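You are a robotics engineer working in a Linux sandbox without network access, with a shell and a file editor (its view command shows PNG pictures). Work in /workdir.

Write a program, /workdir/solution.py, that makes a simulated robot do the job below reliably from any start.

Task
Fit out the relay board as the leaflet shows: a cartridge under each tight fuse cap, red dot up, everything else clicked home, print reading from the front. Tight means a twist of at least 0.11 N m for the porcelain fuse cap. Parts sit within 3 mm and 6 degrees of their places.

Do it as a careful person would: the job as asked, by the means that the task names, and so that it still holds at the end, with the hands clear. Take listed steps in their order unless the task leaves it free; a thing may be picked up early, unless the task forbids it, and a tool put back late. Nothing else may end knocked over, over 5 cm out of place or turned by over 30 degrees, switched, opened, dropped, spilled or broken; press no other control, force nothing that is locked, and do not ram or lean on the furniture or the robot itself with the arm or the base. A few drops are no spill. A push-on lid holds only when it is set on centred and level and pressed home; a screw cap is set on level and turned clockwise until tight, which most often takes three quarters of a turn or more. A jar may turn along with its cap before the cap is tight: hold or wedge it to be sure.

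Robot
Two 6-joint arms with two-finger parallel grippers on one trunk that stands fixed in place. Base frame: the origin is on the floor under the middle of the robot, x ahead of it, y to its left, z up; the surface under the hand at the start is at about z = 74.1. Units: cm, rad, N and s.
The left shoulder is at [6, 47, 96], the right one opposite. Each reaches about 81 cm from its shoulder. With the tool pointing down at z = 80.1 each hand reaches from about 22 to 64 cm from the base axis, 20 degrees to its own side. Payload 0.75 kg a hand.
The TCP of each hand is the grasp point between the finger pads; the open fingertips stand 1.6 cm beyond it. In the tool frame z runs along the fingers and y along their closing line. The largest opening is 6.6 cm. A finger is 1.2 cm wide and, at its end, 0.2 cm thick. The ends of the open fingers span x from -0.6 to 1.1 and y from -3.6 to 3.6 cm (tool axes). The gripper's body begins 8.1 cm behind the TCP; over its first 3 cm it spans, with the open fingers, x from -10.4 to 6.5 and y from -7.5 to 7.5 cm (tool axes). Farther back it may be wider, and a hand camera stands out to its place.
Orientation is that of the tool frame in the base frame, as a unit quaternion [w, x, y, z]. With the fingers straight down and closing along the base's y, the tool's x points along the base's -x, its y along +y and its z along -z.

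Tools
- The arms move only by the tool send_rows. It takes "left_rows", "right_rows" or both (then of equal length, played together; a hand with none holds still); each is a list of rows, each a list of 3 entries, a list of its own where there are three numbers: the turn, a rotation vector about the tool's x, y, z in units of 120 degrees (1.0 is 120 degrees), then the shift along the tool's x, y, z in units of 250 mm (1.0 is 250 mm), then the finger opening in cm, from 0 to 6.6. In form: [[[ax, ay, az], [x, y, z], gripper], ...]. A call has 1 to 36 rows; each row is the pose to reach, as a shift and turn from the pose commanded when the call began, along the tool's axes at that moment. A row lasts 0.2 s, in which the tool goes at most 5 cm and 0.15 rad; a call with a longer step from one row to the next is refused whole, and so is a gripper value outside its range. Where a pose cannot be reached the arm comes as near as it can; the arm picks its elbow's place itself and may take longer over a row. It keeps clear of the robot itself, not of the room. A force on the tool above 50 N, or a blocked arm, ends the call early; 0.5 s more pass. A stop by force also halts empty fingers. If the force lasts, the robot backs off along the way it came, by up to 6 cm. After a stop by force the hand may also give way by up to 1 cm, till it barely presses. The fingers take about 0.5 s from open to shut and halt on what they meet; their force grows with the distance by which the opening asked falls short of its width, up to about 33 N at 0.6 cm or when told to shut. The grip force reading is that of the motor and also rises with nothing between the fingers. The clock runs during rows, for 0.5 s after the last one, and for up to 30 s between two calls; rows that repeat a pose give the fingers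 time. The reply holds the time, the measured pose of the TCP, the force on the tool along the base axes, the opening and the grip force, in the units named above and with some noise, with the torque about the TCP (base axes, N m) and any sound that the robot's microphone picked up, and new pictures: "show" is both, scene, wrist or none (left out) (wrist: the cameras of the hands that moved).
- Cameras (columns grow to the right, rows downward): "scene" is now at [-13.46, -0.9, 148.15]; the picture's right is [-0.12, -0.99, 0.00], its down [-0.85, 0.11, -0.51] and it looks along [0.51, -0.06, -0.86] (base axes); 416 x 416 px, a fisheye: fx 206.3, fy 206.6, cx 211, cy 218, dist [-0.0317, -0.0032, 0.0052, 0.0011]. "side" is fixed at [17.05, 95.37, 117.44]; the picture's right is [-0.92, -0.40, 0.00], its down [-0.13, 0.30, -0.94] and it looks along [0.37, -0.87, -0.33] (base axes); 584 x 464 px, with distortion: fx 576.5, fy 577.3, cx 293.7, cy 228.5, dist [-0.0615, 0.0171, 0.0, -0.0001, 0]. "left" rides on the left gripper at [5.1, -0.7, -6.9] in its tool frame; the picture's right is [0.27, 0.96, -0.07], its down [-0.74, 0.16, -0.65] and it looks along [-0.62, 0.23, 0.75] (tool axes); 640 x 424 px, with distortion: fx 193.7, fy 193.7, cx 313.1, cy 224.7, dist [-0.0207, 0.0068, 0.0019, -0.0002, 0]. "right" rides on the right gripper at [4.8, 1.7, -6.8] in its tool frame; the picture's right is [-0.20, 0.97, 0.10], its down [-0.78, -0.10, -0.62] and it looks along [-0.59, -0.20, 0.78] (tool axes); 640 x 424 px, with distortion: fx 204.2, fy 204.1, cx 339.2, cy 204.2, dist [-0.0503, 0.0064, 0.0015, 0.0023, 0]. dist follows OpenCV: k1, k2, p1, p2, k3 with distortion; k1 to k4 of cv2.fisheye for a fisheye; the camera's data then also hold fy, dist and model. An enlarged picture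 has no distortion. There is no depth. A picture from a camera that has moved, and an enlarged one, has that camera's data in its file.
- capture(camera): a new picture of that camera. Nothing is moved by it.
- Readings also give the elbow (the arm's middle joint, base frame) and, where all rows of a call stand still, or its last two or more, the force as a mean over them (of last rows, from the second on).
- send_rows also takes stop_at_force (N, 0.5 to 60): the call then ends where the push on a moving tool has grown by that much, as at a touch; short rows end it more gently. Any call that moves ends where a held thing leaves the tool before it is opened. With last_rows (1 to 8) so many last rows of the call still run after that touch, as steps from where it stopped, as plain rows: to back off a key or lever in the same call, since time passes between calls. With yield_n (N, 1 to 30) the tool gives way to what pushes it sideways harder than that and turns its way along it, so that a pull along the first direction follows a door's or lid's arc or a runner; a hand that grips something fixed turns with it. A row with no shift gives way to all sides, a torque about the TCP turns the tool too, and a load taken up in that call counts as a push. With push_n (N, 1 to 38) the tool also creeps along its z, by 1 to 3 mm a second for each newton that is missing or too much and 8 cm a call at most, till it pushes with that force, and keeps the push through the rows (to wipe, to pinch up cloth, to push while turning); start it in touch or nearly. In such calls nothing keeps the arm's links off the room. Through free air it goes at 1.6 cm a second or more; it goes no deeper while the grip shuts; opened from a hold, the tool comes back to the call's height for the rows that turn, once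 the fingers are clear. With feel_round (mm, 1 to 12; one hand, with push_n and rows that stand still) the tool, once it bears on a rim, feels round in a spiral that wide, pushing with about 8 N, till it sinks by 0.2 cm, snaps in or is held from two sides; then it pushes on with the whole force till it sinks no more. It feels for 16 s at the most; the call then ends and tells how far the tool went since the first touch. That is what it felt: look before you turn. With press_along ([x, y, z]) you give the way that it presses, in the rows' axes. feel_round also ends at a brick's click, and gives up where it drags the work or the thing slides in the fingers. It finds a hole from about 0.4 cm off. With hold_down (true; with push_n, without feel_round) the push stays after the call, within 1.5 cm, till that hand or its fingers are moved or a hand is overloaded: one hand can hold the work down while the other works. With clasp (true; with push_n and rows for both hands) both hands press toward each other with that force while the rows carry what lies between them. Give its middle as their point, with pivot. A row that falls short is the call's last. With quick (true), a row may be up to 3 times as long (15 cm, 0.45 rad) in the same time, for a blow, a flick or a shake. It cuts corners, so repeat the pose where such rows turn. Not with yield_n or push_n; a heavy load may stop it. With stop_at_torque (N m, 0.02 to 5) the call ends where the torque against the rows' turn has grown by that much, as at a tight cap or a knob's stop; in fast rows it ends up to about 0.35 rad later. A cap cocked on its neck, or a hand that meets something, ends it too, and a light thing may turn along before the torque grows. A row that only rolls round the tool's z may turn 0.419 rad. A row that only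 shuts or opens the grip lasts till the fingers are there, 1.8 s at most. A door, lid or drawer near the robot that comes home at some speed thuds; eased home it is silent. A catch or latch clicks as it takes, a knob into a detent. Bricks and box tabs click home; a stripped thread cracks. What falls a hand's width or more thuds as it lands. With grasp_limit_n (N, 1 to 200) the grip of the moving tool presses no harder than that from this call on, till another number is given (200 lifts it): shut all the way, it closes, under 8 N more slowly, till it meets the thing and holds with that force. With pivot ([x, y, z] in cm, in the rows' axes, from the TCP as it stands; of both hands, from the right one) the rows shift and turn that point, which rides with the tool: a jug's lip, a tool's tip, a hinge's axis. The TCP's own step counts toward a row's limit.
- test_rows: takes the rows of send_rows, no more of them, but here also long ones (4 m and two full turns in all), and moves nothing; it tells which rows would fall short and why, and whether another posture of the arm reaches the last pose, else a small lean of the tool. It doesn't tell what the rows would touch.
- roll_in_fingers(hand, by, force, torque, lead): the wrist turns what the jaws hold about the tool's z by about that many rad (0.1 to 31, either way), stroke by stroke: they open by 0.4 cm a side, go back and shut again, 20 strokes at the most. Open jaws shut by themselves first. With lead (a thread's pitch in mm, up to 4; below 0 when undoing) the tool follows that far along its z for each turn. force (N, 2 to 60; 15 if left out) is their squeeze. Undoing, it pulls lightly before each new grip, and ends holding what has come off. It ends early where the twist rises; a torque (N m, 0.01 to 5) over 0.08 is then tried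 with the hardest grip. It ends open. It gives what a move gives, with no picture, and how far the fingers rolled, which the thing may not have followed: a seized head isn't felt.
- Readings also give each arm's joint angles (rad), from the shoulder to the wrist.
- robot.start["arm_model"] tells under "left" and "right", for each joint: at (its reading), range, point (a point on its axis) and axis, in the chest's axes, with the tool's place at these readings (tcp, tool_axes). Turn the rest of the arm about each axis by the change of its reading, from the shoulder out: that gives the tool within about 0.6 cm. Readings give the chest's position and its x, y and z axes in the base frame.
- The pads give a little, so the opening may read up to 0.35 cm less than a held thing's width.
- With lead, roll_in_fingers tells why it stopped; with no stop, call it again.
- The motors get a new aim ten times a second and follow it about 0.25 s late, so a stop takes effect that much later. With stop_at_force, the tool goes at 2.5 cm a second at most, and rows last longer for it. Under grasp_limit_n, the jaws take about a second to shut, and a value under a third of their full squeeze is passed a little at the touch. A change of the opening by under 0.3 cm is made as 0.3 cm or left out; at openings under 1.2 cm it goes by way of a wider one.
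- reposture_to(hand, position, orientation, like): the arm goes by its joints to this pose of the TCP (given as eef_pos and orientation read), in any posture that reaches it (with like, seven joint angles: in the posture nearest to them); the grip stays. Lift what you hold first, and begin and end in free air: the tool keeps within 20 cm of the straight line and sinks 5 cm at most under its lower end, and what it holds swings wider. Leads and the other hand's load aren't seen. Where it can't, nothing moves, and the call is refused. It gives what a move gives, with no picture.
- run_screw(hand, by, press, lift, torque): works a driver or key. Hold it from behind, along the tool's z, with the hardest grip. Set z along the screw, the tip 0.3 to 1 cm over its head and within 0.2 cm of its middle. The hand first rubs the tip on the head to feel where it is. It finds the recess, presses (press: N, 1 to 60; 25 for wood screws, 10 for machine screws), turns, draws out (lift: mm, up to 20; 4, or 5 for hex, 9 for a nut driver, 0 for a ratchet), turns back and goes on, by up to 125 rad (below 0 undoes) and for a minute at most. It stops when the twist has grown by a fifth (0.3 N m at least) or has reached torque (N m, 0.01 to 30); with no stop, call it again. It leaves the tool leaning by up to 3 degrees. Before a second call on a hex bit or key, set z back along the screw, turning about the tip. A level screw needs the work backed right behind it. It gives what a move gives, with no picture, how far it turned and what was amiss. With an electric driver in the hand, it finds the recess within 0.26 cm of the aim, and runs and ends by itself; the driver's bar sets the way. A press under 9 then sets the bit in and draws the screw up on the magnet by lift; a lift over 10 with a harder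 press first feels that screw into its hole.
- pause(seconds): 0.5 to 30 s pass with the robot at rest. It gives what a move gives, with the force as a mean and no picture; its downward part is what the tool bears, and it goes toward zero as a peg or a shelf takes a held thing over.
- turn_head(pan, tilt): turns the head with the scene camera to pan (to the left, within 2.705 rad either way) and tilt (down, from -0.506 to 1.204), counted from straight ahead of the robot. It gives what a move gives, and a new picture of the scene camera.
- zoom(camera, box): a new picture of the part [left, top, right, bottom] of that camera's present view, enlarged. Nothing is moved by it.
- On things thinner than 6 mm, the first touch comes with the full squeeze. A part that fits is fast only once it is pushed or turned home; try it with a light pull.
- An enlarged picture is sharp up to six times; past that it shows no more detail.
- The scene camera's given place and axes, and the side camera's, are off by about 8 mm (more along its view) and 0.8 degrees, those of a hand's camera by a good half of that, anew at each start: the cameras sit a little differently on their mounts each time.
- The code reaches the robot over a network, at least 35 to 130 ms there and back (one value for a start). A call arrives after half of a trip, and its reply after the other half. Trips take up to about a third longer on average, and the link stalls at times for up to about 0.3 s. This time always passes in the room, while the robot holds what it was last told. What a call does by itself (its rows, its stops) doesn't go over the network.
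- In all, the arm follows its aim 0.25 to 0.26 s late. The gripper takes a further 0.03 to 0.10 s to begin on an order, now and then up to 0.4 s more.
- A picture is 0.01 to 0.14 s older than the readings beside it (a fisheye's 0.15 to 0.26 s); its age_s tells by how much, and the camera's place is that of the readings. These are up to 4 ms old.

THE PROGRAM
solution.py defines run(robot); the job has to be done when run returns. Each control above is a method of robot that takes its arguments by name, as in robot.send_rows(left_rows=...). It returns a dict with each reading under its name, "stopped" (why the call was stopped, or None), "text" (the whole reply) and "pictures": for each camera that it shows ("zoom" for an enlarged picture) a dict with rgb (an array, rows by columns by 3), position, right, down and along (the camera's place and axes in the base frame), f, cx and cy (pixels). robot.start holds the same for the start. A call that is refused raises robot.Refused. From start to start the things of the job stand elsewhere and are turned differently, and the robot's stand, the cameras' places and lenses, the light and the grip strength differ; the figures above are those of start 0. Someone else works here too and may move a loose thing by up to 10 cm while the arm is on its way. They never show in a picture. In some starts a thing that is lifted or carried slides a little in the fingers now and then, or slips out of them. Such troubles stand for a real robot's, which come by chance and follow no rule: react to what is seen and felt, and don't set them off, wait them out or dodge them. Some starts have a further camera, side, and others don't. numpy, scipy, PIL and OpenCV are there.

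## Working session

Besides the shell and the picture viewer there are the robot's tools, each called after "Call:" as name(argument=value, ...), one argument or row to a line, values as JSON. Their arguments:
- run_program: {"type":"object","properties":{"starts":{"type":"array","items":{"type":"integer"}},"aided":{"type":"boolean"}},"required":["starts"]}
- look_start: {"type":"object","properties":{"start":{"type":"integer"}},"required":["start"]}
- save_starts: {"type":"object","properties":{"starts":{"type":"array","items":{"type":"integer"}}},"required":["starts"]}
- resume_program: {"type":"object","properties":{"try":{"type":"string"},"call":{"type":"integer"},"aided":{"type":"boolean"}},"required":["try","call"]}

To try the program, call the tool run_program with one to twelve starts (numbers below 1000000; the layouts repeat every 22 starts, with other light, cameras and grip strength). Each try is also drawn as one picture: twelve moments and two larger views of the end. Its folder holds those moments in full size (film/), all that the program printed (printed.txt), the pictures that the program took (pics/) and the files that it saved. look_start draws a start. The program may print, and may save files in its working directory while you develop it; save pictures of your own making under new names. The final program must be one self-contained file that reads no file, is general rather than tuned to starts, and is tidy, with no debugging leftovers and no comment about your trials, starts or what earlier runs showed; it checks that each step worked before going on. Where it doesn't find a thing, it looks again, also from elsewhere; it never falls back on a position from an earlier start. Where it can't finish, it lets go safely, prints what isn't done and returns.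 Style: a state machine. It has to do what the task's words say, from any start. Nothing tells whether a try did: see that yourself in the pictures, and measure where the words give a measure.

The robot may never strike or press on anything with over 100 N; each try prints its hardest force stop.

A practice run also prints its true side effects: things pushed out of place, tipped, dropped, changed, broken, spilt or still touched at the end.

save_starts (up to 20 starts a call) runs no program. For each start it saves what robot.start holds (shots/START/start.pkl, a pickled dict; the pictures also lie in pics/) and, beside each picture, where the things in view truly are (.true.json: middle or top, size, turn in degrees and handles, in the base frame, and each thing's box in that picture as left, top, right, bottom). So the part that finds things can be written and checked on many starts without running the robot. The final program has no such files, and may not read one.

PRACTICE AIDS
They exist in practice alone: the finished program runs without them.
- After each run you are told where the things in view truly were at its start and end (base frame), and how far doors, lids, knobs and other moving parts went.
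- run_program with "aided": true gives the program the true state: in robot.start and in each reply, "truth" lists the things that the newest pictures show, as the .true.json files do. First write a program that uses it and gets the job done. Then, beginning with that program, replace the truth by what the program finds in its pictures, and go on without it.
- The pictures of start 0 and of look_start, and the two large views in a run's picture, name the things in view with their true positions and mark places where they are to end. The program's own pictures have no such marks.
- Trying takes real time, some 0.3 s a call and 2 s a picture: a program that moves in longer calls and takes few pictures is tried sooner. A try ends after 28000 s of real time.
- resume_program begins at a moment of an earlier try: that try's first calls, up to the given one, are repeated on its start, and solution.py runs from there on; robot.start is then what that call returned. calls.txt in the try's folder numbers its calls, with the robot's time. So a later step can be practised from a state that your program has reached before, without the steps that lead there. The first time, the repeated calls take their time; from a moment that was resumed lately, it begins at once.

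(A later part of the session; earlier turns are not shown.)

View /workdir/tmp/m.png

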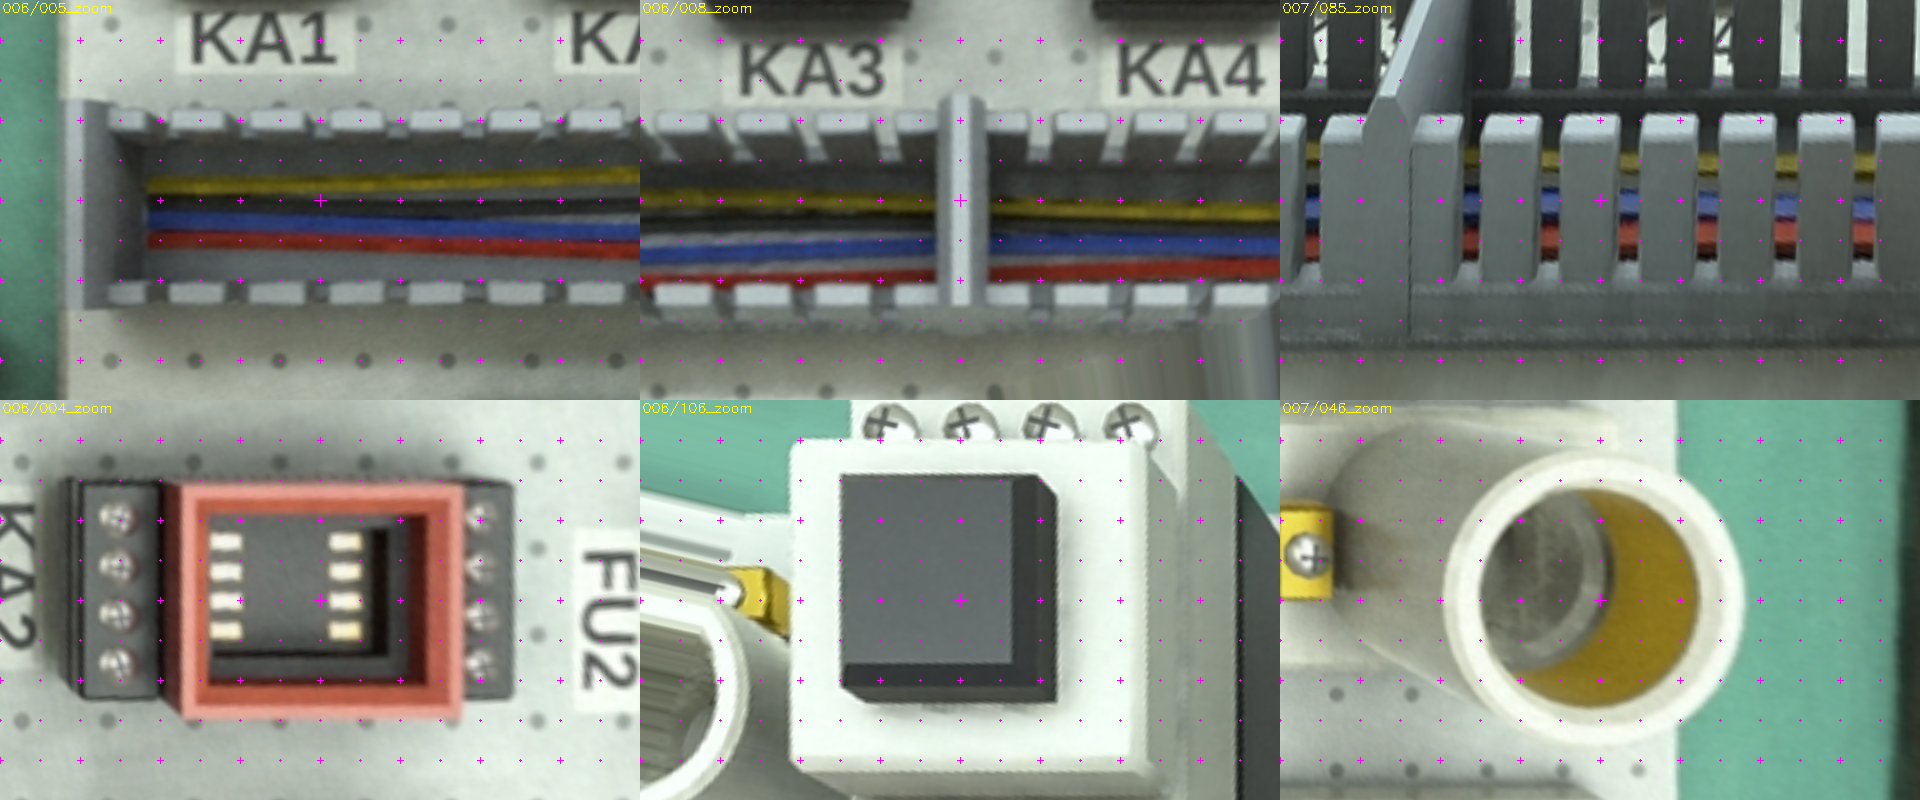

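```bash
cd /workdir; export OPENBLAS_NUM_THREADS=1; python3 - <<'E'
import re
s=open('src/c_models.py').read()
a=s.index('PLATE_HEIGHT = ');b=s.index('def cartridge_shape')
s=s[:a]+'''PLATE_HEIGHT = _(1.2)
PLATE_SIZE = (32.0, 25.0)
FUSE_SEATS = [(-13.0 + 6.0 * i, 8.0) for i in range(3)]
RELAY_SEATS = [(-13.0 + 5.4 * i, -0.5) for i in range(4)]
TIMER_SEATS = [(12.5, 8.0), (12.5, -0.5)]
CONTACTOR_SEAT = (5.5, 8.0)
TERMINAL_SEATS = [(-8.0, -10.6), (7.0, -10.6)]
DUCT_Y, DUCT_LENGTH = -6.5, 15.0


def add_screws(shape, at, pitch, y, z, radius, colour=STEEL):
    for i, side in itertools.product(range(4), (-1, 1)):
        shape.loft([disc(radius, z, 8)], colour, (at[0] + (i - 1.5) * pitch, at[1] + side * y))


def add_collar(shape, at, width, depth, low, high, rim, wall, floor, colour):
    """A socket's rectangular collar with its lead-in."""
    inner = width - 2 * wall, depth - 2 * wall
    shape.loft([rect(width, depth, low), rect(width, depth, high), rect(width - 2 * rim, depth - 2 * rim, high),
                rect(*inner, high - 0.4), rect(*inner, low + 0.05)], [colour] * 4 + [floor], at)


def board_shape():
    shape = Shape()
    shape.box(_(32.0), _(24.95), -PLATE_HEIGHT, _(-0.05), PLATE)
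    for x, y in FUSE_SEATS:
        neck, bore, top = _(1.9), _(1.371), _(3.6)
        shape.box(4.0, 5.6, -0.1, 0.75, (215, 215, 200), (x, y), 0.15)
        shape.loft([disc(neck, 0.6), disc(neck, top - 0.12), disc(neck - 0.12, top), disc(bore, _(3.6)),
                    disc(bore, _(2.253)), disc(bore - 0.2, 1.0)],
                   [WHITE, WHITE, WHITE, BRASS, PLATE, (130, 130, 120)], (x, y))
        for side in (-1, 1):
            shape.box(_(1.278), _(0.786), _(0.8), _(1.375), BRASS, (x, y + side * _(2.39)))
    shape.box(_(4.4), _(6.9), -0.1, 3.1, BLACK, CONTACTOR_SEAT)
    shape.box(_(4.5), _(7.0), _(3.135), _(5.0), PORCELAIN, CONTACTOR_SEAT, 0.15)
    add_screws(shape, CONTACTOR_SEAT, _(1.07), _(2.75), _(5.05), _(0.35), (170, 170, 165))
    shape.box(4.4, 4.0, 4.9, 6.2, PORCELAIN, CONTACTOR_SEAT, 0.15)
    shape.loft([rect(_(2.4), _(2.6), _(6.2)), rect(_(2.4), _(2.6), _(6.6)), rect(_(2.0), _(2.2), _(6.9))],
               (75, 78, 80), CONTACTOR_SEAT)
    for (x, y), colour in zip(RELAY_SEATS, (NAVY, RUST, RUST, NAVY)):
        deck = _(1.56)
        shape.box(_(2.82), _(5.628), -0.1, deck, BLACK, (x, y))
        add_screws(shape, (x, y), _(0.703), _(2.486), _(1.6), _(0.17), (170, 170, 170))
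        add_collar(shape, (x, y), _(2.903), _(3.505), deck, _(2.496), _(0.17), _(0.36), BLACK, colour)
    for x, y in TIMER_SEATS:
        deck, strip, ring, bore, top = _(0.9), _(1.509), _(1.895), _(1.408), _(2.099)
        shape.box(_(4.156), _(5.3), -0.1, deck, BLACK, (x, y))
        for side in (-1, 1):
            shape.box(_(4.16), _(0.627), deck, strip, BLACK, (x, y + side * _(2.318)))
        add_screws(shape, (x, y), _(0.992), _(2.45), _(1.55), _(0.2), (170, 170, 170))
        shape.loft([disc(ring, deck), disc(ring, top), disc(bore, top), disc(bore - 0.15, deck + 0.02)],
                   [BLACK, (78, 80, 80), BLACK, (40, 40, 40)], (x, y))
    for i in (-1, 0, 1):
        width, depth = _(0.6), _(2.595)
        shape.loft([rect(width, depth, -0.1), rect(width, depth, _(3.05)), rect(_(0.213), depth, _(3.42))], GREY,
                   (i * DUCT_LENGTH, DUCT_Y))
    shape.box(2 * DUCT_LENGTH, 2.2, 0, 0.6, (70, 70, 80), (0, DUCT_Y))
    for side in (-1, 1):
        y, wall, sill = DUCT_Y + side * _(1.15), _(0.2), _(0.85)
        shape.box(2 * DUCT_LENGTH, wall, -0.1, sill, GREY, (0, y))
        for x in np.arange(0.5 - DUCT_LENGTH, DUCT_LENGTH):
            shape.box(_(0.68), wall, sill, _(2.97), GREY, (x, y))
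    for seat, width, colour in zip(TERMINAL_SEATS, (_(4.547), _(3.524)), (GREEN, ORANGE)):
        add_collar(shape, seat, width, _(1.998), 0, _(1.421), _(0.153), _(0.32), np.multiply(colour, 0.7), colour)
    return shape


'''+s[b:]
open('src/c_models.py','w').write(s)

s=open('src/d_vision.py').read()
s=s.replace('''"""A picture without distortion, and the camera's pose as the robot gives it."""''','''"""A picture without distortion, and the pose of the camera that took it."""''')
s=s.replace('.given','.camera').replace('centre, given','centre, camera').replace('np.array(centre), given','np.array(centre), camera')
s=s.replace('''    def rays(self''','''    def pixels(self, points):
        return self.project(apply(inv(self.camera), points))

    def rays(self''')
s=s.replace('''    def inside(self''','''    def onto(self, pixels, point, normal=(0, 0, 1)):
        """Where the rays of these pixels meet a plane."""
        rays = self.rays(pixels) @ self.camera[:3, :3].T
        return self.camera[:3, 3] + rays * ((point - self.camera[:3, 3]) @ normal / (rays @ normal))[..., None]

    def towards(self, point, density, radius):
        """The picture of a camera turned to a point: `density` pixels a cm, `radius` cm around the point."""
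        along = point - self.camera[:3, 3]
        right = unit(np.cross(self.camera[:3, 1], along))
        camera = self.camera.copy()
        camera[:3, :3] = np.stack([right, np.cross(unit(along), right), unit(along)], 1)
        half, focal = int(radius * density), density * norm(along)
        grid = np.stack(np.meshgrid(*[np.arange(-half, half + 1) / focal] * 2, 1.0), -1)[:, :, 0]
        smooth = cv2.GaussianBlur(self.rgb, (0, 0), np.clip(0.4 * self.focal / focal, 0.1, 4))
        return View(sample(smooth, self.pixels(apply(camera, grid))), focal, (half, half), camera)

    def inside(self''')
s=s.replace('''        for owner, (shape, place) in enumerate(things):
''','''        for owner, (shape, place) in enumerate(things):
            place = inv(view.camera) @ place
''')
s=s.replace('self.view.project(apply(place, self.points))','self.view.pixels(apply(place, self.points))')
s=s.replace('''        seen = apply(place, self.points)
''','''        place = inv(self.view.camera) @ place
        seen = apply(place, self.points)
''')
s=s.replace('''*others])
        points = apply(place, shape.points)''','''*others])
        place = inv(view.camera) @ place
        points = apply(place, shape.points)''')
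s=s.replace('np.repeat(apply(inv(place), points)','np.repeat(apply(inv(place) @ view.camera, points)')
s=s.replace('def fit_edges','''def likeness_map(view, shape, place, ignore=None):
    """How well the shape's drawing matches the picture when it is moved off the middle to each pixel."""
    extent = np.abs(view.pixels(apply(place, shape.points)) - view.centre).max(0)
    half = np.minimum(extent.astype(int) + 3, view.size // 2 - 1)
    size = 2 * half + 1
    fine = View(np.broadcast_to(view.mat_colour(), (2 * size[1], 2 * size[0], 3)), 2 * view.focal, 2 * half + 0.5,
                view.camera)
    drawing = Drawing(fine, [(shape, place)])
    drawn = cv2.GaussianBlur(cv2.resize(drawing.rgb, size, interpolation=cv2.INTER_AREA), (0, 0), 0.6) @ OPPONENT.T
    body = cv2.resize((drawing.owner == 0).astype(np.float32), size, interpolation=cv2.INTER_AREA)
    weight = cv2.dilate(body, np.ones((5, 5)))
    weight /= weight.sum()
    drawn -= (drawn * weight[..., None]).sum((0, 1))
    valid = np.ones(view.rgb.shape[:2], np.float32) if ignore is None else 1 - ignore.astype(np.float32)
    real = (view.rgb - view.mat_colour()) @ OPPONENT.T * valid[..., None]

    def mean(image, template=1.0):
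        return cv2.filter2D(image, -1, weight * template, borderType=cv2.BORDER_CONSTANT)

    seen = np.maximum(mean(valid), 1e-3)
    shared, real_spread, drawn_spread = 0, mean((real ** 2).sum(2)), mean(valid, (drawn ** 2).sum(2))
    for real_part, drawn_part in zip(cv2.split(real), cv2.split(drawn)):
        real_mean, drawn_mean = mean(real_part), mean(valid, drawn_part)
        shared += mean(real_part, drawn_part) - real_mean * drawn_mean / seen
        real_spread -= real_mean ** 2 / seen
        drawn_spread -= drawn_mean ** 2 / seen
    product = np.maximum(real_spread, 0.3 * drawn_spread) * drawn_spread
    return shared / np.sqrt(np.maximum(product, 1.0)) * np.minimum(seen / 0.6, 1)


def locate(view, shape, place, reach, yaws, others=(), density=8.0, most=1):
    """Searches `reach` cm around a pose, in its own x-y plane: (score, pose) of the best matches."""
    middle = apply(place, shape.middle)
    near = view.towards(middle, density, reach + shape.radius + 0.5)
    grid = np.stack(np.meshgrid(*map(np.arange, near.size)), -1)
    ignore = ~view.inside(view.pixels(apply(near.camera, near.rays(grid))))
    if len(others):
        ignore |= Drawing(near, others).nearness > density / near.focal
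    maps = np.array([likeness_map(near, shape, place @ turn(z=yaw), ignore) for yaw in yaws])
    moves = near.onto(grid, middle, place[:3, 2]) - middle
    scores = np.where(norm(moves, axis=2) <= reach, maps.max(0), -1)
    matches = []
    for _ in range(most):
        at = np.unravel_index(scores.argmax(), scores.shape)
        matches.append((float(scores[at]), shift(*moves[at]) @ place @ turn(z=yaws[maps[:, at[0], at[1]].argmax()])))
        scores[norm(moves - moves[at], axis=2) < 2.0] = -1
    return matches


def fit_edges''')
s=s.replace('''    def mat_colour(self):
''','''    @functools.cached_property
    def mat_colour(self):
''').replace('.mat_colour()','.mat_colour')
open('src/d_vision.py','w').write(s)
s=open('src/b_shapes.py').read()
s=s.replace("        self.colours = np.array(self.colours, np.float32)\n","""        self.low, self.high = self.points.min(0), self.points.max(0)
        self.middle = np.array([0, 0, (self.low[2] + self.high[2]) / 2])
        self.radius = norm(self.points - self.middle, axis=1).max()
        self.colours = np.array(self.colours, np.float32)
""")
open('src/b_shapes.py','w').write(s)
s=open('src/a_geometry.py').read().replace('import itertools','import functools\nimport itertools');open('src/a_geometry.py','w').write(s)
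# dev tools: world frame
s=open('dev/lib.py').read()
s=s.replace("v=S.View.of(c);","v=S.View.of(c);v.given=v.camera.copy();").replace("view.project(S.apply(T","view.pixels(S.apply(T")
s="import os;os.environ['OPENBLAS_NUM_THREADS']='1'\n"+s
open('dev/lib.py','w').write(s)
s=open('dev/bundle.py').read()
s=s.replace("v=V[n];Tv=rel(names,n)@T","v=V[n];Tv=rel(names,n)@T;v.camera=inv(Tv)")
s=s.replace("oth=[(sh[objs[j][0]],Tv@objT(objs[j]))","To=objT(o);oth=[(sh[objs[j][0]],objT(objs[j]))").replace("px=v.project(","px=v.pixels(")
s=s.replace("if n in ns: ims.append(overlay(S,V[n],[(sh[o[0]],rel(ns,n)@T@objT(o))","if n in ns: V[n].camera=inv(rel(ns,n)@T);ims.append(overlay(S,V[n],[(sh[o[0]],objT(o))")
open('dev/bundle.py','w').write(s)
E
cat > tmp/b4.py <<'E'
import sys;sys.path.insert(0,'dev')
from bundle import *
cams=pickle.load(open('tmp/bposes2.pkl','rb'))
objs=[('board',None)]
bundle(cams,objs,[(8,2)]*2,[],[])
bundle(cams,objs,[(6,1.5)]*3+[(4,1)]*3,['board'],[0])
tun.save();pickle.dump(cams,open('tmp/bposes3.pkl','wb'))
truth=[('ca',49.7,31.5,0),('ca',53.9,37.4,0),('ca',61.7,40.8,0),('cap',63.2,28.1,0),('cap',62.6,36,0),('B',34.2,33.4,161),('O',34.6,24.7,131),('O',48.6,26.8,-108),('B',35,40.8,3),('T',37,-12.6,-120),('T',42.8,-22.4,-146),('aux',46.6,-14.9,-91),('gT',39.7,36.3,134),('oT',42.5,25.3,172),('duct',57.5,-16.5,-71)]
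B=pose((51.85,6.87,75.3),(0,0,-89.2*DEG));sh=shapes()
ns,T=[c for c in cams if 'side' in c[0][0]][0]
for k,x,y,a in truth:
    P=inv(B)@pose((x,y,74.1),(0,0,a*DEG))
    for n in ns[::-1]:
        v=V[n];v.camera=inv(T)
        if v.inside(v.pixels(apply(P,sh[k].middle)),30):
            t=time.time();sc,Q=locate(v,sh[k],P,3,[0])[0];t=time.time()-t
            Q,s2=fit_edges([v],sh[k],Q,Q,spread((.5,.5,.01),(.1,.1,5)),reaches=(6,3))
            print(k,n,'%.2f %.2f %.3f'%(sc,s2,t),(B@Q)[:3,3]-[x,y,74.1],round(yaw_of(inv(P)@Q)/DEG,1));break
# wide against zoom
for ns,T in cams:
    v=V[ns[0]];v.camera=inv(rel(ns,ns[0])@T);c=Outline(v,sh['board'],np.eye(4),step=2).search(np.eye(4),2);m=c.misses(np.eye(4));ok=abs(m)<1.2
    print(ns[0],np.linalg.lstsq(c.normals[ok],m[ok],rcond=None)[0],round(ok.mean(),2),end='; ')
E
python3 tmp/b4.py
```

```text
8 0.000 {'board': 0.43}
8 0.000 {'board': 0.46}
6 0.114 {'board': 0.48}
6 0.063 {'board': 0.53}
6 0.042 {'board': 0.55}
4 0.018 {'board': 0.57}
4 0.021 {'board': 0.58}
4 0.020 {'board': 0.58}
ca 007/006_zoom 0.82 0.72 0.018 [-0.37 -0.36  0.  ] 1.9
ca 007/009_zoom 0.95 0.85 0.017 [-0.44 -0.46  0.  ] -2.5
ca 007/009_zoom 0.82 0.78 0.018 [-0.46 -0.45  0.  ] 0.5
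cap 007/009_zoom 0.84 0.32 0.017 [-0.32 -0.57  0.  ] 0.4
cap 007/009_zoom 0.81 0.33 0.017 [-0.38 -0.61  0.  ] -0.3
B 007/007_zoom 0.75 0.42 0.016 [-0.38 -0.31  0.  ] 2.6
O 007/005_zoom 0.84 0.39 0.015 [-0.41 -0.06 -0.  ] -0.8
O 007/006_zoom 0.74 0.41 0.015 [-0.34 -0.24  0.  ] -0.4
B 007/000_side 0.78 0.80 0.013 [-0.42 -0.4   0.  ] 1.6
T 007/008_zoom 0.65 0.22 0.021 [-0.42  0.   -0.  ] -0.2
T 007/008_zoom 0.57 0.30 0.020 [-0.38  0.13  0.  ] -2.5
aux 007/004_zoom 0.71 0.48 0.019 [-0.39 -0.07 -0.  ] -0.0
gT 007/000_side 0.89 0.78 0.015 [-0.32 -0.36 -0.  ] -0.7
oT 007/007_zoom 0.75 0.45 0.014 [-0.37 -0.28 -0.  ] -1.1
duct 007/004_zoom 0.62 0.46 0.026 [-0.02 -1.17 -0.  ] 0.1
006/002_left [0.01 0.07] 0.56; 006/007_left [0.02 0.07] 0.47; 006/013_left [-0.12 -0.03] 0.65; 006/022_left [-0.09  0.14] 0.58; 006/026_left [-0.02  0.11] 0.6; 006/031_left [0.06 0.13] 0.54; 006/100_right [-0.32  0.03] 0.45; 006/105_right [-0.1   0.01] 0.56; 006/109_right [-0.01  0.16] 0.56; 007/000_side [ 0.06 -0.16] 0.65; 007/041_left [0.01 0.11] 0.54; 007/045_left [-0.06  0.05] 0.68; 007/049_left [0.03 0.06] 0.64; 007/054_left [-0.01  0.11] 0.58; 007/058_left [0.12 0.22] 0.61; 007/067_right [0.   0.02] 0.64; 007/071_right [0.04 0.08] 0.68; 007/076_right [-0.13  0.23] 0.64; 007/081_right [0.  0.1] 0.5; 
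```

```bash
cd /workdir; cat > tmp/b5.py <<'E'
import sys;sys.path.insert(0,'dev')
from bundle import *
cams=pickle.load(open('tmp/bposes3.pkl','rb'))
truth=[('ca',49.7,31.5,0),('ca',53.9,37.4,0),('ca',61.7,40.8,0),('cap',63.2,28.1,0),('cap',58,39,0),('cap',71,44.4,0),('B',34.2,33.4,161),('O',34.6,24.7,131),('O',48.6,26.8,-108),('B',35,40.8,3),('T',37,-12.6,-120),('T',42.8,-22.4,-146),('aux',46.6,-14.9,-91),('gT',39.7,36.3,134),('oT',42.5,25.3,172),('duct',57.5,-16.5,-71),('cap',62.6,36,0)]
B=pose((52.1,7.2,75.3),(0,0,-89.2*DEG));sh=shapes()
objs=[('board',None)]
for k,x,y,a in truth:
    P=inv(B)@pose((x,y,74.1),(0,0,a*DEG));objs.append((k,np.r_[P[:2,3],yaw_of(P)]))
have={c[0][0] for c in cams}
for g in groups('006_start0',S):
    if len(g)<2 or g[0].name in have or '017' in g[0].name: continue
    v=V[g[0].name];v.camera=inv(B)@v.given;pts=[];fd=[]
    for o in objs[1:-1]:
        P=objT(o);m=apply(P,sh[o[0]].middle)
        if v.inside(v.pixels(m),10) and norm(m-v.camera[:3,3])<28:
            sc,Q=locate(v,sh[o[0]],P,3.5,[0])[0]
            if sc>0.55: pts.append(m);fd.append(v.pixels(apply(Q,sh[o[0]].middle)))
    c=Clues(v,np.repeat(pts,2,0),np.tile(np.eye(2),(len(pts),1)),np.reshape(fd,(-1,1)))
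    E=adjust([c],np.eye(4),np.eye(4),spread(.7,4,v.camera),np.geomspace(30,.7,14))
    print(v.name,len(pts),abs(c.misses(E)).round(1))
    cams.append(([u.name for u in g],inv(v.camera)@E))
pickle.dump((cams,objs),open('tmp/all0.pkl','wb'))
def full(objs): return [o+((lambda n:n<'007/010' and n>'007'),) if i==17 else o+((lambda n:'006/04'<n<'007'),) if i==5 else o for i,o in enumerate(objs)]
parts=[k for k in EX if k!='board']
bundle(cams,full(objs),[(16,6)]*2,[],[])
bundle(cams,full(objs),[(12,4)]*4+[(8,2)]*4+[(5,1)]*4,parts,[0])
tun.save();pickle.dump((cams,objs),open('tmp/all1.pkl','wb'))
show(cams,full(objs),['007/%03d_zoom'%i for i in (6,8,9)]+['006/%03d_zoom'%i for i in (58,63,67,80,84,93)])
E
python3 tmp/b5.py; sed -n '/def cartridge/,$p' src/c_models.py | grep '_(' | sed -E 's/_\((-?[0-9.]+)\)/\1/g'
```

```text
006/035_left 6 [0.1 0.6 0.3 0.1 0.  0.  0.1 0.2 0.5 0.6 0.3 0.6]
006/041_left 5 [0.  0.  0.9 0.4 0.  0.2 0.2 1.7 0.2 0.3]
006/046_left 6 [0.5 0.4 0.5 0.2 1.1 0.  0.8 0.4 0.8 0.1 0.3 0.1]
006/052_left 5 [0.3 0.3 0.4 0.7 0.1 0.5 0.2 0.3 1.8 0.5]
006/056_left 3 [0.2 0.6 0.9 7.3 0.3 0.7]
006/061_left 4 [0.5 0.3 1.7 1.9 0.1 3.  0.3 0.2]
006/065_left 7 [0.5 0.  0.  0.  0.  0.7 0.1 0.3 0.3 0.2 0.5 0.7 0.3 1.4]
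006/069_left 5 [2.3 0.1 0.1 1.3 0.4 0.  0.5 1.8 0.1 0.6]
006/078_right 3 [ 2.6 13.3  2.3  0.2  0.2  0.1]
006/083_right 3 [0.  0.1 0.1 0.  8.3 7.2]
006/087_right 1 [0. 0.]
006/091_right 2 [0.1 0.  0.2 0.1]
006/096_right 3 [0.  0.  1.1 3.7 0.3 0.1]
16 0.000 {'board': 0.5, 'oT': 0.21, 'O': 0.18, 'aux': 0.12, 'duct': 0.15, 'cap': 0.08, 'T': 0.1, 'ca': 0.24, 'gT': 0.21, 'B': 0.19}
16 0.000 {'board': 0.49, 'oT': 0.26, 'O': 0.29, 'aux': 0.25, 'duct': 0.45, 'cap': 0.13, 'T': 0.28, 'ca': 0.5, 'gT': 0.24, 'B': 0.4}
12 0.230 {'board': 0.51, 'oT': 0.27, 'O': 0.34, 'aux': 0.34, 'duct': 0.51, 'cap': 0.18, 'T': 0.27, 'ca': 0.57, 'gT': 0.27, 'B': 0.41}
12 0.124 {'board': 0.52, 'oT': 0.73, 'O': 0.62, 'aux': 0.44, 'duct': 0.55, 'cap': 0.4, 'T': 0.41, 'ca': 0.78, 'gT': 0.71, 'B': 0.67}
12 0.050 {'board': 0.53, 'oT': 0.78, 'O': 0.65, 'aux': 0.45, 'duct': 0.55, 'cap': 0.5, 'T': 0.51, 'ca': 0.8, 'gT': 0.77, 'B': 0.69}
12 0.039 {'board': 0.53, 'oT': 0.78, 'O': 0.66, 'aux': 0.44, 'duct': 0.57, 'cap': 0.48, 'T': 0.57, 'ca': 0.8, 'gT': 0.78, 'B': 0.69}
8 0.037 {'board': 0.54, 'oT': 0.77, 'O': 0.66, 'aux': 0.46, 'duct': 0.58, 'T': 0.59, 'ca': 0.8, 'cap': 0.46, 'gT': 0.77, 'B': 0.69}
8 0.021 {'board': 0.55, 'oT': 0.79, 'O': 0.67, 'aux': 0.49, 'duct': 0.66, 'cap': 0.5, 'T': 0.62, 'ca': 0.82, 'gT': 0.78, 'B': 0.72}
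8 0.021 {'board': 0.55, 'oT': 0.79, 'O': 0.67, 'aux': 0.51, 'duct': 0.67, 'T': 0.65, 'ca': 0.82, 'cap': 0.51, 'gT': 0.78, 'B': 0.73}
8 0.019 {'board': 0.55, 'oT': 0.79, 'O': 0.67, 'aux': 0.54, 'duct': 0.69, 'T': 0.64, 'ca': 0.82, 'cap': 0.51, 'gT': 0.78, 'B': 0.73}
5 0.037 {'board': 0.57, 'oT': 0.79, 'O': 0.67, 'aux': 0.56, 'duct': 0.71, 'T': 0.64, 'ca': 0.84, 'cap': 0.51, 'gT': 0.79, 'B': 0.73}
5 0.027 {'board': 0.57, 'oT': 0.79, 'O': 0.68, 'aux': 0.58, 'duct': 0.74, 'cap': 0.54, 'T': 0.66, 'ca': 0.84, 'gT': 0.81, 'B': 0.74}
5 0.014 {'board': 0.57, 'oT': 0.79, 'O': 0.67, 'aux': 0.59, 'duct': 0.75, 'cap': 0.55, 'T': 0.65, 'ca': 0.84, 'gT': 0.81, 'B': 0.75}
5 0.010 {'board': 0.57, 'oT': 0.79, 'O': 0.67, 'aux': 0.58, 'duct': 0.74, 'cap': 0.56, 'T': 0.66, 'ca': 0.84, 'gT': 0.82, 'B': 0.74}
    radius, top = 1.053, 5.008
    shape.loft([disc(radius, z) for z in (-0.041, 0.787, 2.215, 2.809, 4.302, top - 0.1)]
               + [disc(radius - 0.092, top), disc(0.366, top)],
    thread, body, skirt, top = 1.335, 1.68, 1.54, 4.134
    shape.loft([disc(thread, 0.066), disc(thread, skirt), disc(body, skirt), disc(body, 3.421),
                disc(1.567, top - 0.25), disc(1.2, top), disc(0.654, top), disc(0.471, top)],
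    width, depth, base, lid, top = 2.091, 2.69, 1.074, 3.565, 4.096
    shape.box(2.076, 2.674, 0.671, base, BLACK)
    shape.loft([rect(1.211, 0.25, top + 0.01)], WHITE, (0, -0.987))
    depth, base, top, dial = 4.958, 1.902, 6.108, 1.14
    shape.box(3.963, 4.963, 1.213, base, BLACK)
    shape.box(3.961, depth, base, top, CREAM, bevel=0.08)
    shape.loft([disc(dial, top), disc(dial, 6.688)], SLATE, (0, 0.2))
    shape.loft([disc(0.186, top + 0.01, 8)], RED, (-1.436, 2.054))
    deck, top = 2.432, 3.608
    shape.box(4.369, 4.498, 0.125, deck, SLATE, bevel=0.08)
    shape.box(4.382, 1.926, deck, top, SLATE, bevel=0.08)
    add_screws(shape, (0, 0), 1.09, 1.81, deck + -0.014, 0.235)
    shape.loft([rect(4.004, 0.906, top + 0.01)], WHITE, (0, -0.431))
    shape.loft([rect(0.781, 0.487, top + 0.061)], (100, 135, 220), (0, 0.573))
    length, waist, top = poles * 1.005, 1.066, 3.001
    shape.box(length - 0.189, 1.304, 0.095, waist, colour)
    shape.box(length + 0.023, 1.775, waist, top, colour, bevel=0.06)
    shape.loft([rect(length - 0.255, 0.614, top + 0.01)], WHITE, (0, -0.508))
        x = (i - (poles - 1) / 2) * 1.015
        shape.loft([rect(0.557, 0.558, top + 0.01)], BLACK, (x, 0.34))
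        shape.loft([disc(0.317, 0, 8)], STEEL, pose((x, -0.994, 2.107), (np.pi / 2, 0, 0)))
    shape.box(14.166, 3.085, -0.016, 1.131, GREY)
```

View /workdir/tmp/m.png

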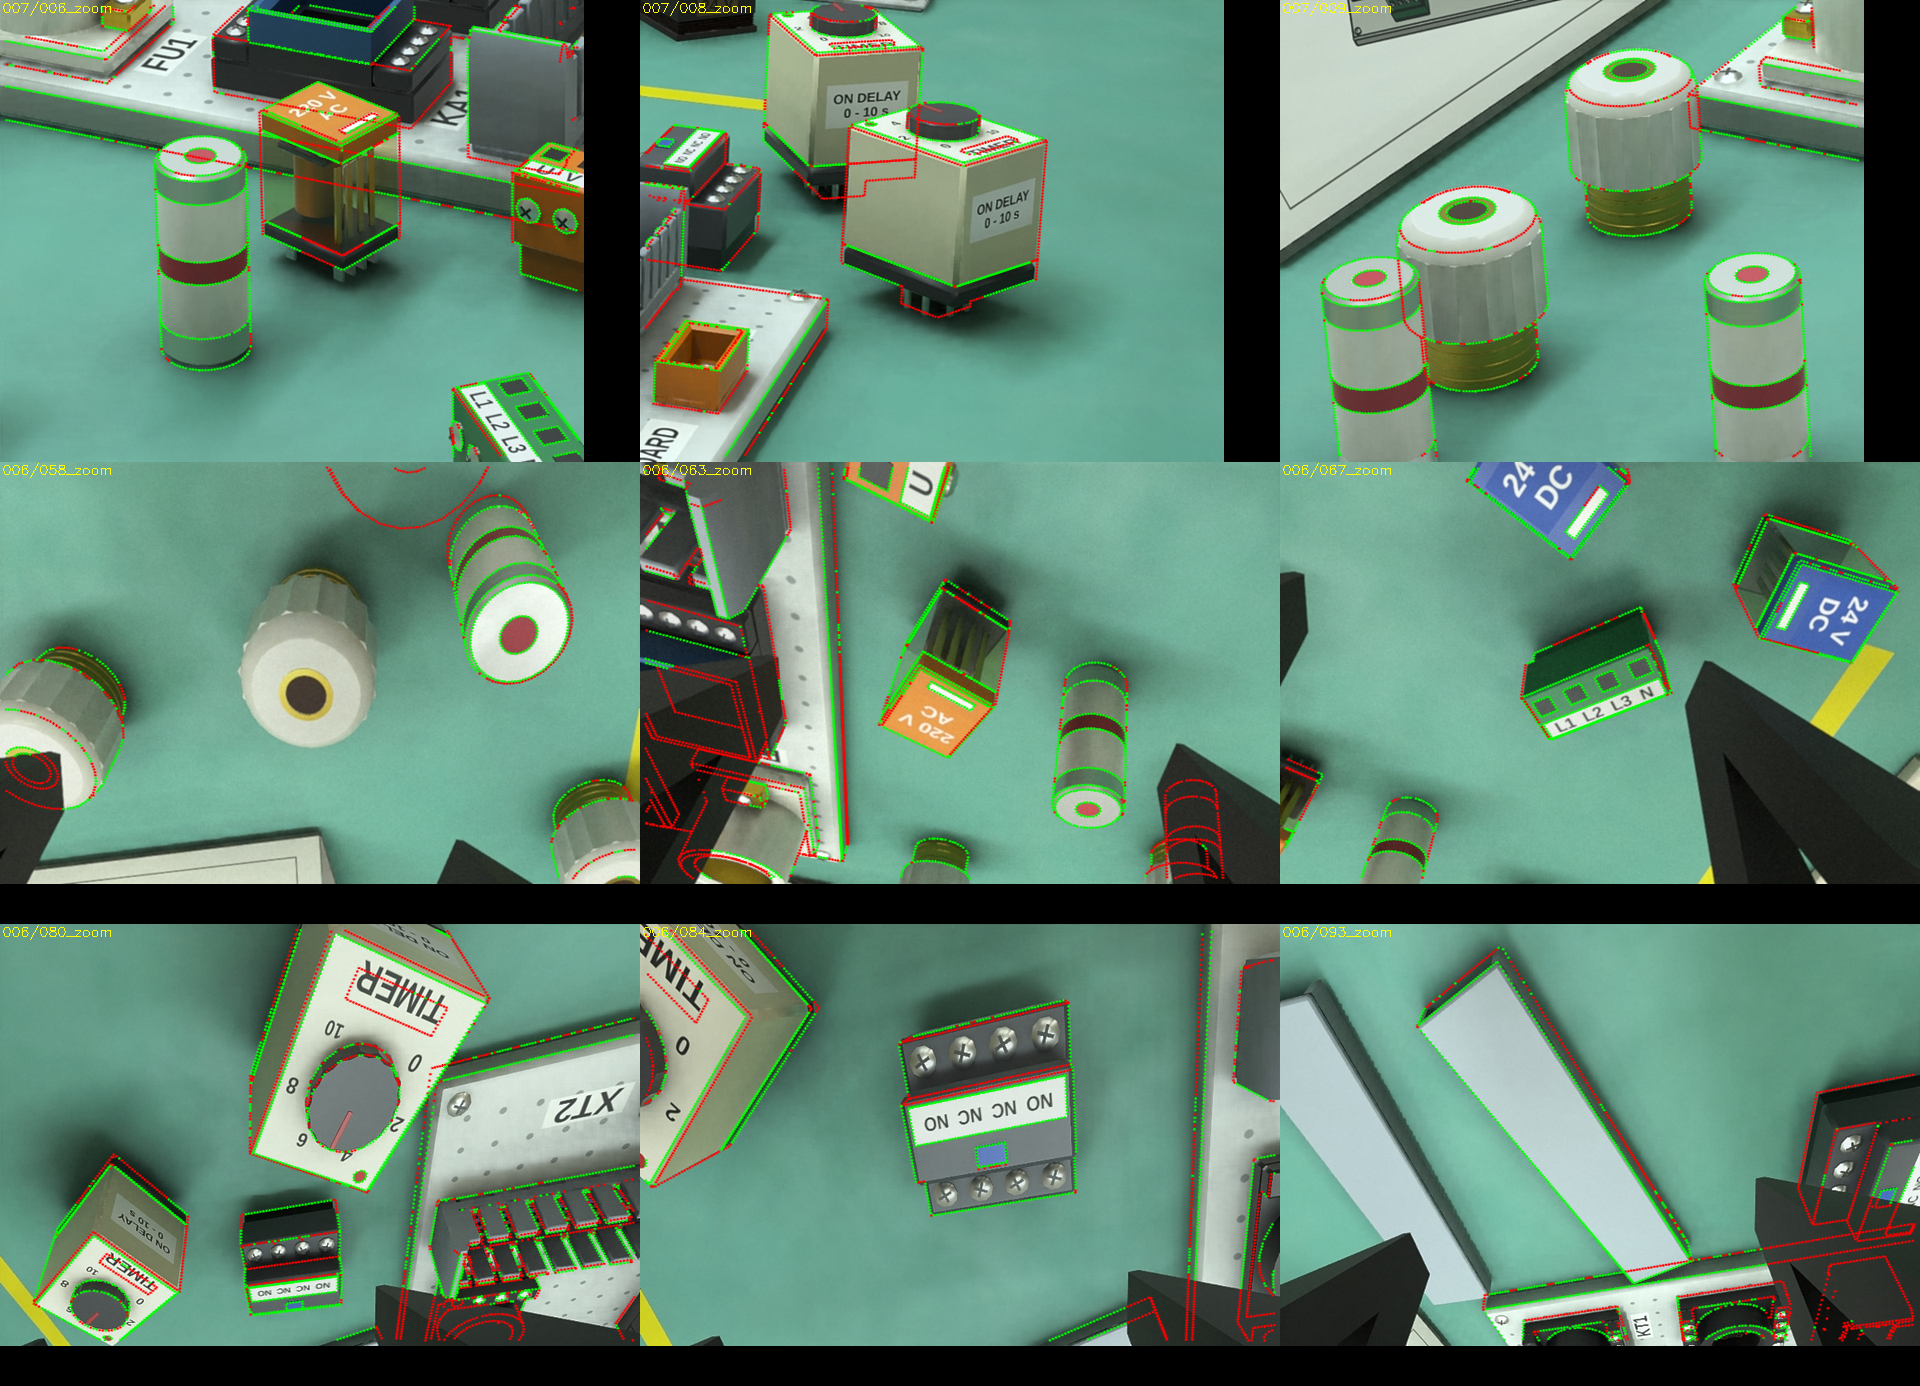

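```bash
cd /workdir; cat > tmp/f1.py <<'E'
import sys;sys.path.insert(0,'dev')
from lib import *
S=module('d');from S import *
LOG=pickle.load(open('runs/007_start0/log.pkl','rb'))
def tp(r,h): q=r[h+'_orientation'];return pose(r[h+'_eef_pos'],Rotation.from_quat([*q[1:],q[0]]).as_rotvec())
G=[g for g in groups('007_start0',S) if '018'<=g[0].name[4:7]<='036']
ims=[];D=[]
for g in G:
    h=g[0].name.split('_')[1]
    cam={'left':[5.1,-.7,-6.9],'right':[4.8,1.7,-6.8]}[h]
    L=[l for l in LOG if l['h']==h and abs(l['cp'][2]-88)<.01 and l['cp'][0]<28];l=L[len([d for d in D if d[0]==h])]
    T=tp(l['r'],h);M=inv(T)@g[0].given
    for v in g: v.camera=M
    w=l['r'][h+'_grip_width'];print(h,w,l['r'][h+'_finger_force'],to_vector(M))
    D.append((h,w,g))
for k in (0,2,4,6):
    h,w,g=D[k]
    for sgn in (1,-1):
        X,Z=np.meshgrid(np.arange(-4,4,.02),np.arange(-7,3,.02))
        P=np.stack([X,sgn*(w/2-Z*0.07),Z],-1);im=sample(g[0].rgb,g[0].pixels(P));ins=g[1].inside(g[1].pixels(P));im[ins]=sample(g[1].rgb,g[1].pixels(P))[ins]
        im=((im/255)**.5*255).astype(np.uint8)
        for x in range(-3,4):
            for z in range(-6,3): cv2.drawMarker(im,(50*(x+4),50*(z+7)),(255,0,255),0,12 if x==z==0 else 4)
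        ims.append(im)
mont(ims,4)
pickle.dump([(h,w,[(v.rgb,v.focal,v.centre,v.camera) for v in g]) for h,w,g in D],open('tmp/fing.pkl','wb'))
E
python3 tmp/f1.py
```

```text
left 6.58 0.2 [ 5.13 -0.9  -6.86 -0.66 -0.4   1.27]
left 4.48 0.0 [ 5.13 -0.9  -6.85 -0.66 -0.4   1.27]
left 2.47 0.0 [ 5.13 -0.9  -6.85 -0.66 -0.4   1.27]
left 0.0 25.2 [ 5.14 -0.9  -6.83 -0.66 -0.4   1.26]
right 6.6 0.1 [ 4.64  1.81 -6.76 -0.4  -0.66  1.67]
right 4.5 0.0 [ 4.66  1.81 -6.77 -0.4  -0.66  1.67]
right 2.5 0.0 [ 4.67  1.79 -6.76 -0.4  -0.66  1.67]
right 0.0 26.0 [ 4.63  1.79 -6.74 -0.4  -0.66  1.67]
```

View /workdir/tmp/m.png

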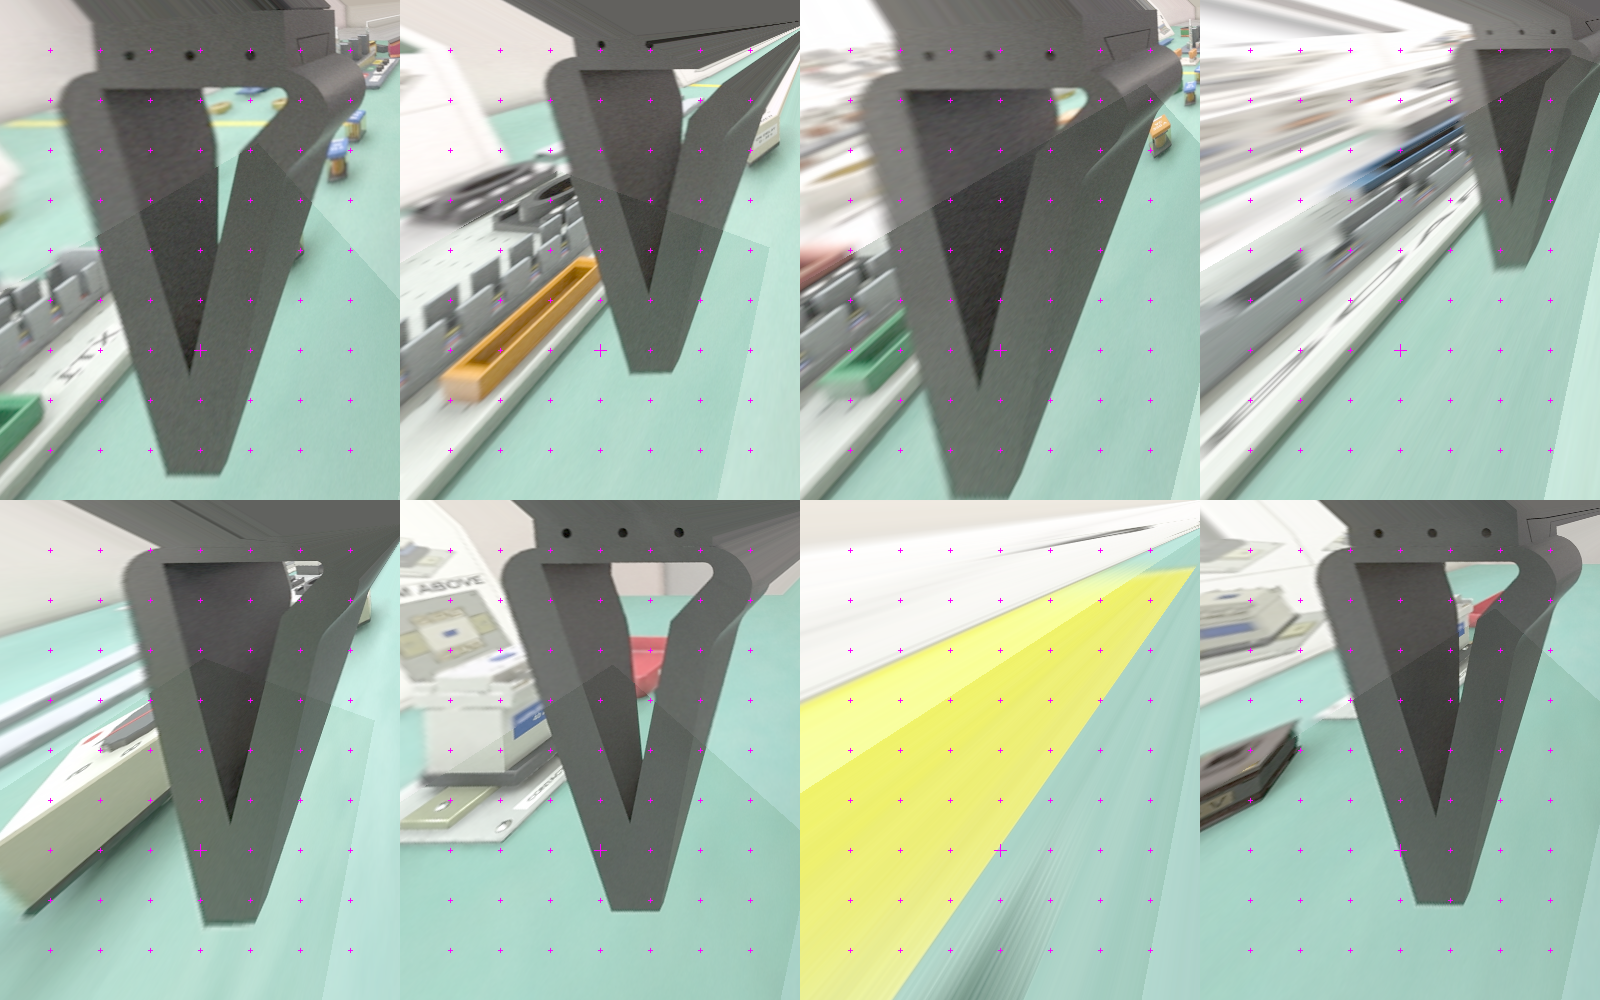

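```bash
cd /workdir; python3 - <<'E'
s=open('src/c_models.py').read()
s=s.replace("    shape.loft([rect(2.3, 0.55, top + 0.01)], (195, 192, 172), (0, -1.8))\n","")
s=s.replace("    shape.box(1.6, 1.6, 0, 1.0, (50, 75, 65))\n","")
s+='''

def finger_shape(side):
    """One finger in the tool's axes, the gripper being shut."""
    shape = Shape()
    levels = [(-8.1, -1.6, 2.0, 0.6, 2.5), (_(-5.6), _(-2.3), _(2.8), _(0.5), _(2.5)),
              (_(-4.9), _(-2.3), _(2.8), _(0.45), _(2.5)), (_(-3.9), _(-1.95), _(2.25), _(0.4), _(2.4)),
              (1.6, _(-0.25), _(0.75), _(0.0), _(0.25))]
    shape.loft([rect(front - back, outer - inner, z) + [(back + front) / 2, side * (inner + outer) / 2, 0]
                for z, back, front, inner, outer in levels], (50, 52, 50))
    return shape
'''
open('src/c_models.py','w').write(s)
E
cat > tmp/f2.py <<'E'
import sys;sys.path.insert(0,'dev')
from lib import *
S=module('d');from S import *
tun=Tun(S)
def tp(r,h): q=r[h+'_orientation'];return pose(r[h+'_eef_pos'],Rotation.from_quat([*q[1:],q[0]]).as_rotvec())
C=[]
for s in range(22):
    st=pickle.load(open(f'shots/{s}/start.pkl','rb'))
    for h in ('left','right'):
        v=View.of(st['pictures'][h]);v.name=f'{s}{h}';M=inv(tp(st,h))@v.camera;C.append([h,M,M.copy(),[(v,st[h+'_grip_width'])]])
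for h,w,g in pickle.load(open('tmp/fing.pkl','rb')):
    if w>1:
        for a in g: v=View(*a);v.name=h+str(w);C[h=='right'][3].append((v,w))
print(np.array([to_vector(c[1]) for c in C]).min(0),np.array([to_vector(c[1]) for c in C]).max(0),[int(c[3][0][0].focal) for c in C], {tuple(c[3][0][0].size) for c in C})
Js={s:tun.jac(f'finger_shape({s})') for s in (1,-1)};idx=sorted(Js[1]);n0=len(idx);N=n0+6*len(C)
for reach,wd in [(25,10)]*3+[(14,4)]*4+[(8,2)]*4+[(4,1)]*3:
    sh={s:tun.make(f'finger_shape({s})') for s in (1,-1)};H=np.zeros((N,N));b=np.zeros(N);st=[]
    for ci,(h,M0,M,vs) in enumerate(C):
        cols=list(range(n0))+list(range(n0+6*ci,n0+6*ci+6))
        for v,w in vs:
            v.camera=M
            for s in (1,-1):
                P=shift(y=s*w/2);ol=Outline(v,sh[s],P,[(sh[-s],inv(P))]);c=ol.search(P,reach);m=c.misses(P);sl=c.slopes(P);wt=(abs(m)<100)/(1+(m/wd)**2);st.append(abs(m)<1)
                e=sh[s].edges[ol.edge]
                J=np.c_[np.stack([((Js[s][i][e[:,0]]*(1-ol.share)+Js[s][i][e[:,1]]*ol.share)*sl[:,:3]).sum(1) for i in idx],1),sl[:,:3],np.cross(apply(P,ol.points),sl[:,:3])]
                H[np.ix_(cols,cols)]+=(J.T*wt)@J;b[cols]+=(J.T*wt)@np.where(wt>0,m,0)
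        L=inv(spread(.3,.4,M0))*10;cc=cols[n0:];H[np.ix_(cc,cc)]+=L;b[cc]-=L@to_vector(M0@inv(M))
    d=np.linalg.solve(H+np.eye(N)*300,b);tun.v[idx]+=d[:n0]
    for ci,c in enumerate(C): c[2]=inv(from_vector(d[n0+6*ci:n0+6*ci+6]))@c[2]
print(np.concatenate(st).mean())
E=np.array([to_vector(inv(c[1])@c[2])*[1,1,1,57,57,57] for c in C]);print(E.mean(0),E.std(0),abs(E).max(0));print(C[0][2][:3,3],C[1][2][:3,3])
tun.save()
mont([overlay(S,v,[(sh[s],shift(y=s*w/2)) for s in (1,-1)]) for v,w in (C[0][3][2],C[1][3][6],C[9][3][0])],3)
E
python3 tmp/f2.py; tail -7 src/c_models.py
```

```text
[ 4.38 -2.21 -6.99 -0.66 -0.68  1.16] [ 5.81  2.04 -6.39 -0.34 -0.31  1.85] [193, 204, 168, 197, 183, 205, 205, 253, 181, 193, 192, 196, 178, 171, 212, 196, 184, 184, 236, 248, 291, 236, 177, 172, 233, 194, 257, 270, 219, 181, 210, 282, 217, 206, 196, 207, 177, 176, 193, 164, 183, 203, 209, 216] {(np.int64(640), np.int64(424))}
0.8062798881169359
[ 0.04  0.04  0.03 -0.    0.03 -0.01] [0.3  0.22 0.55 0.18 0.15 0.24] [0.8  0.67 1.67 0.51 0.52 0.66]
[ 5.28 -0.51 -7.15] [ 4.48  1.82 -6.66]
    shape = Shape()
    levels = [(-8.1, -1.6, 2.0, 0.6, 2.5), (_(-6.427), _(-2.636), _(2.435), _(0.841), _(3.742)),
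              (_(-4.67), _(-2.463), _(2.831), _(0.623), _(2.216)), (_(-3.639), _(-2.036), _(1.862), _(0.515), _(2.509)),
              (1.6, _(-0.168), _(0.833), _(-0.004), _(0.169))]
    shape.loft([rect(front - back, outer - inner, z) + [(back + front) / 2, side * (inner + outer) / 2, 0]
                for z, back, front, inner, outer in levels], (50, 52, 50))
    return shape
```

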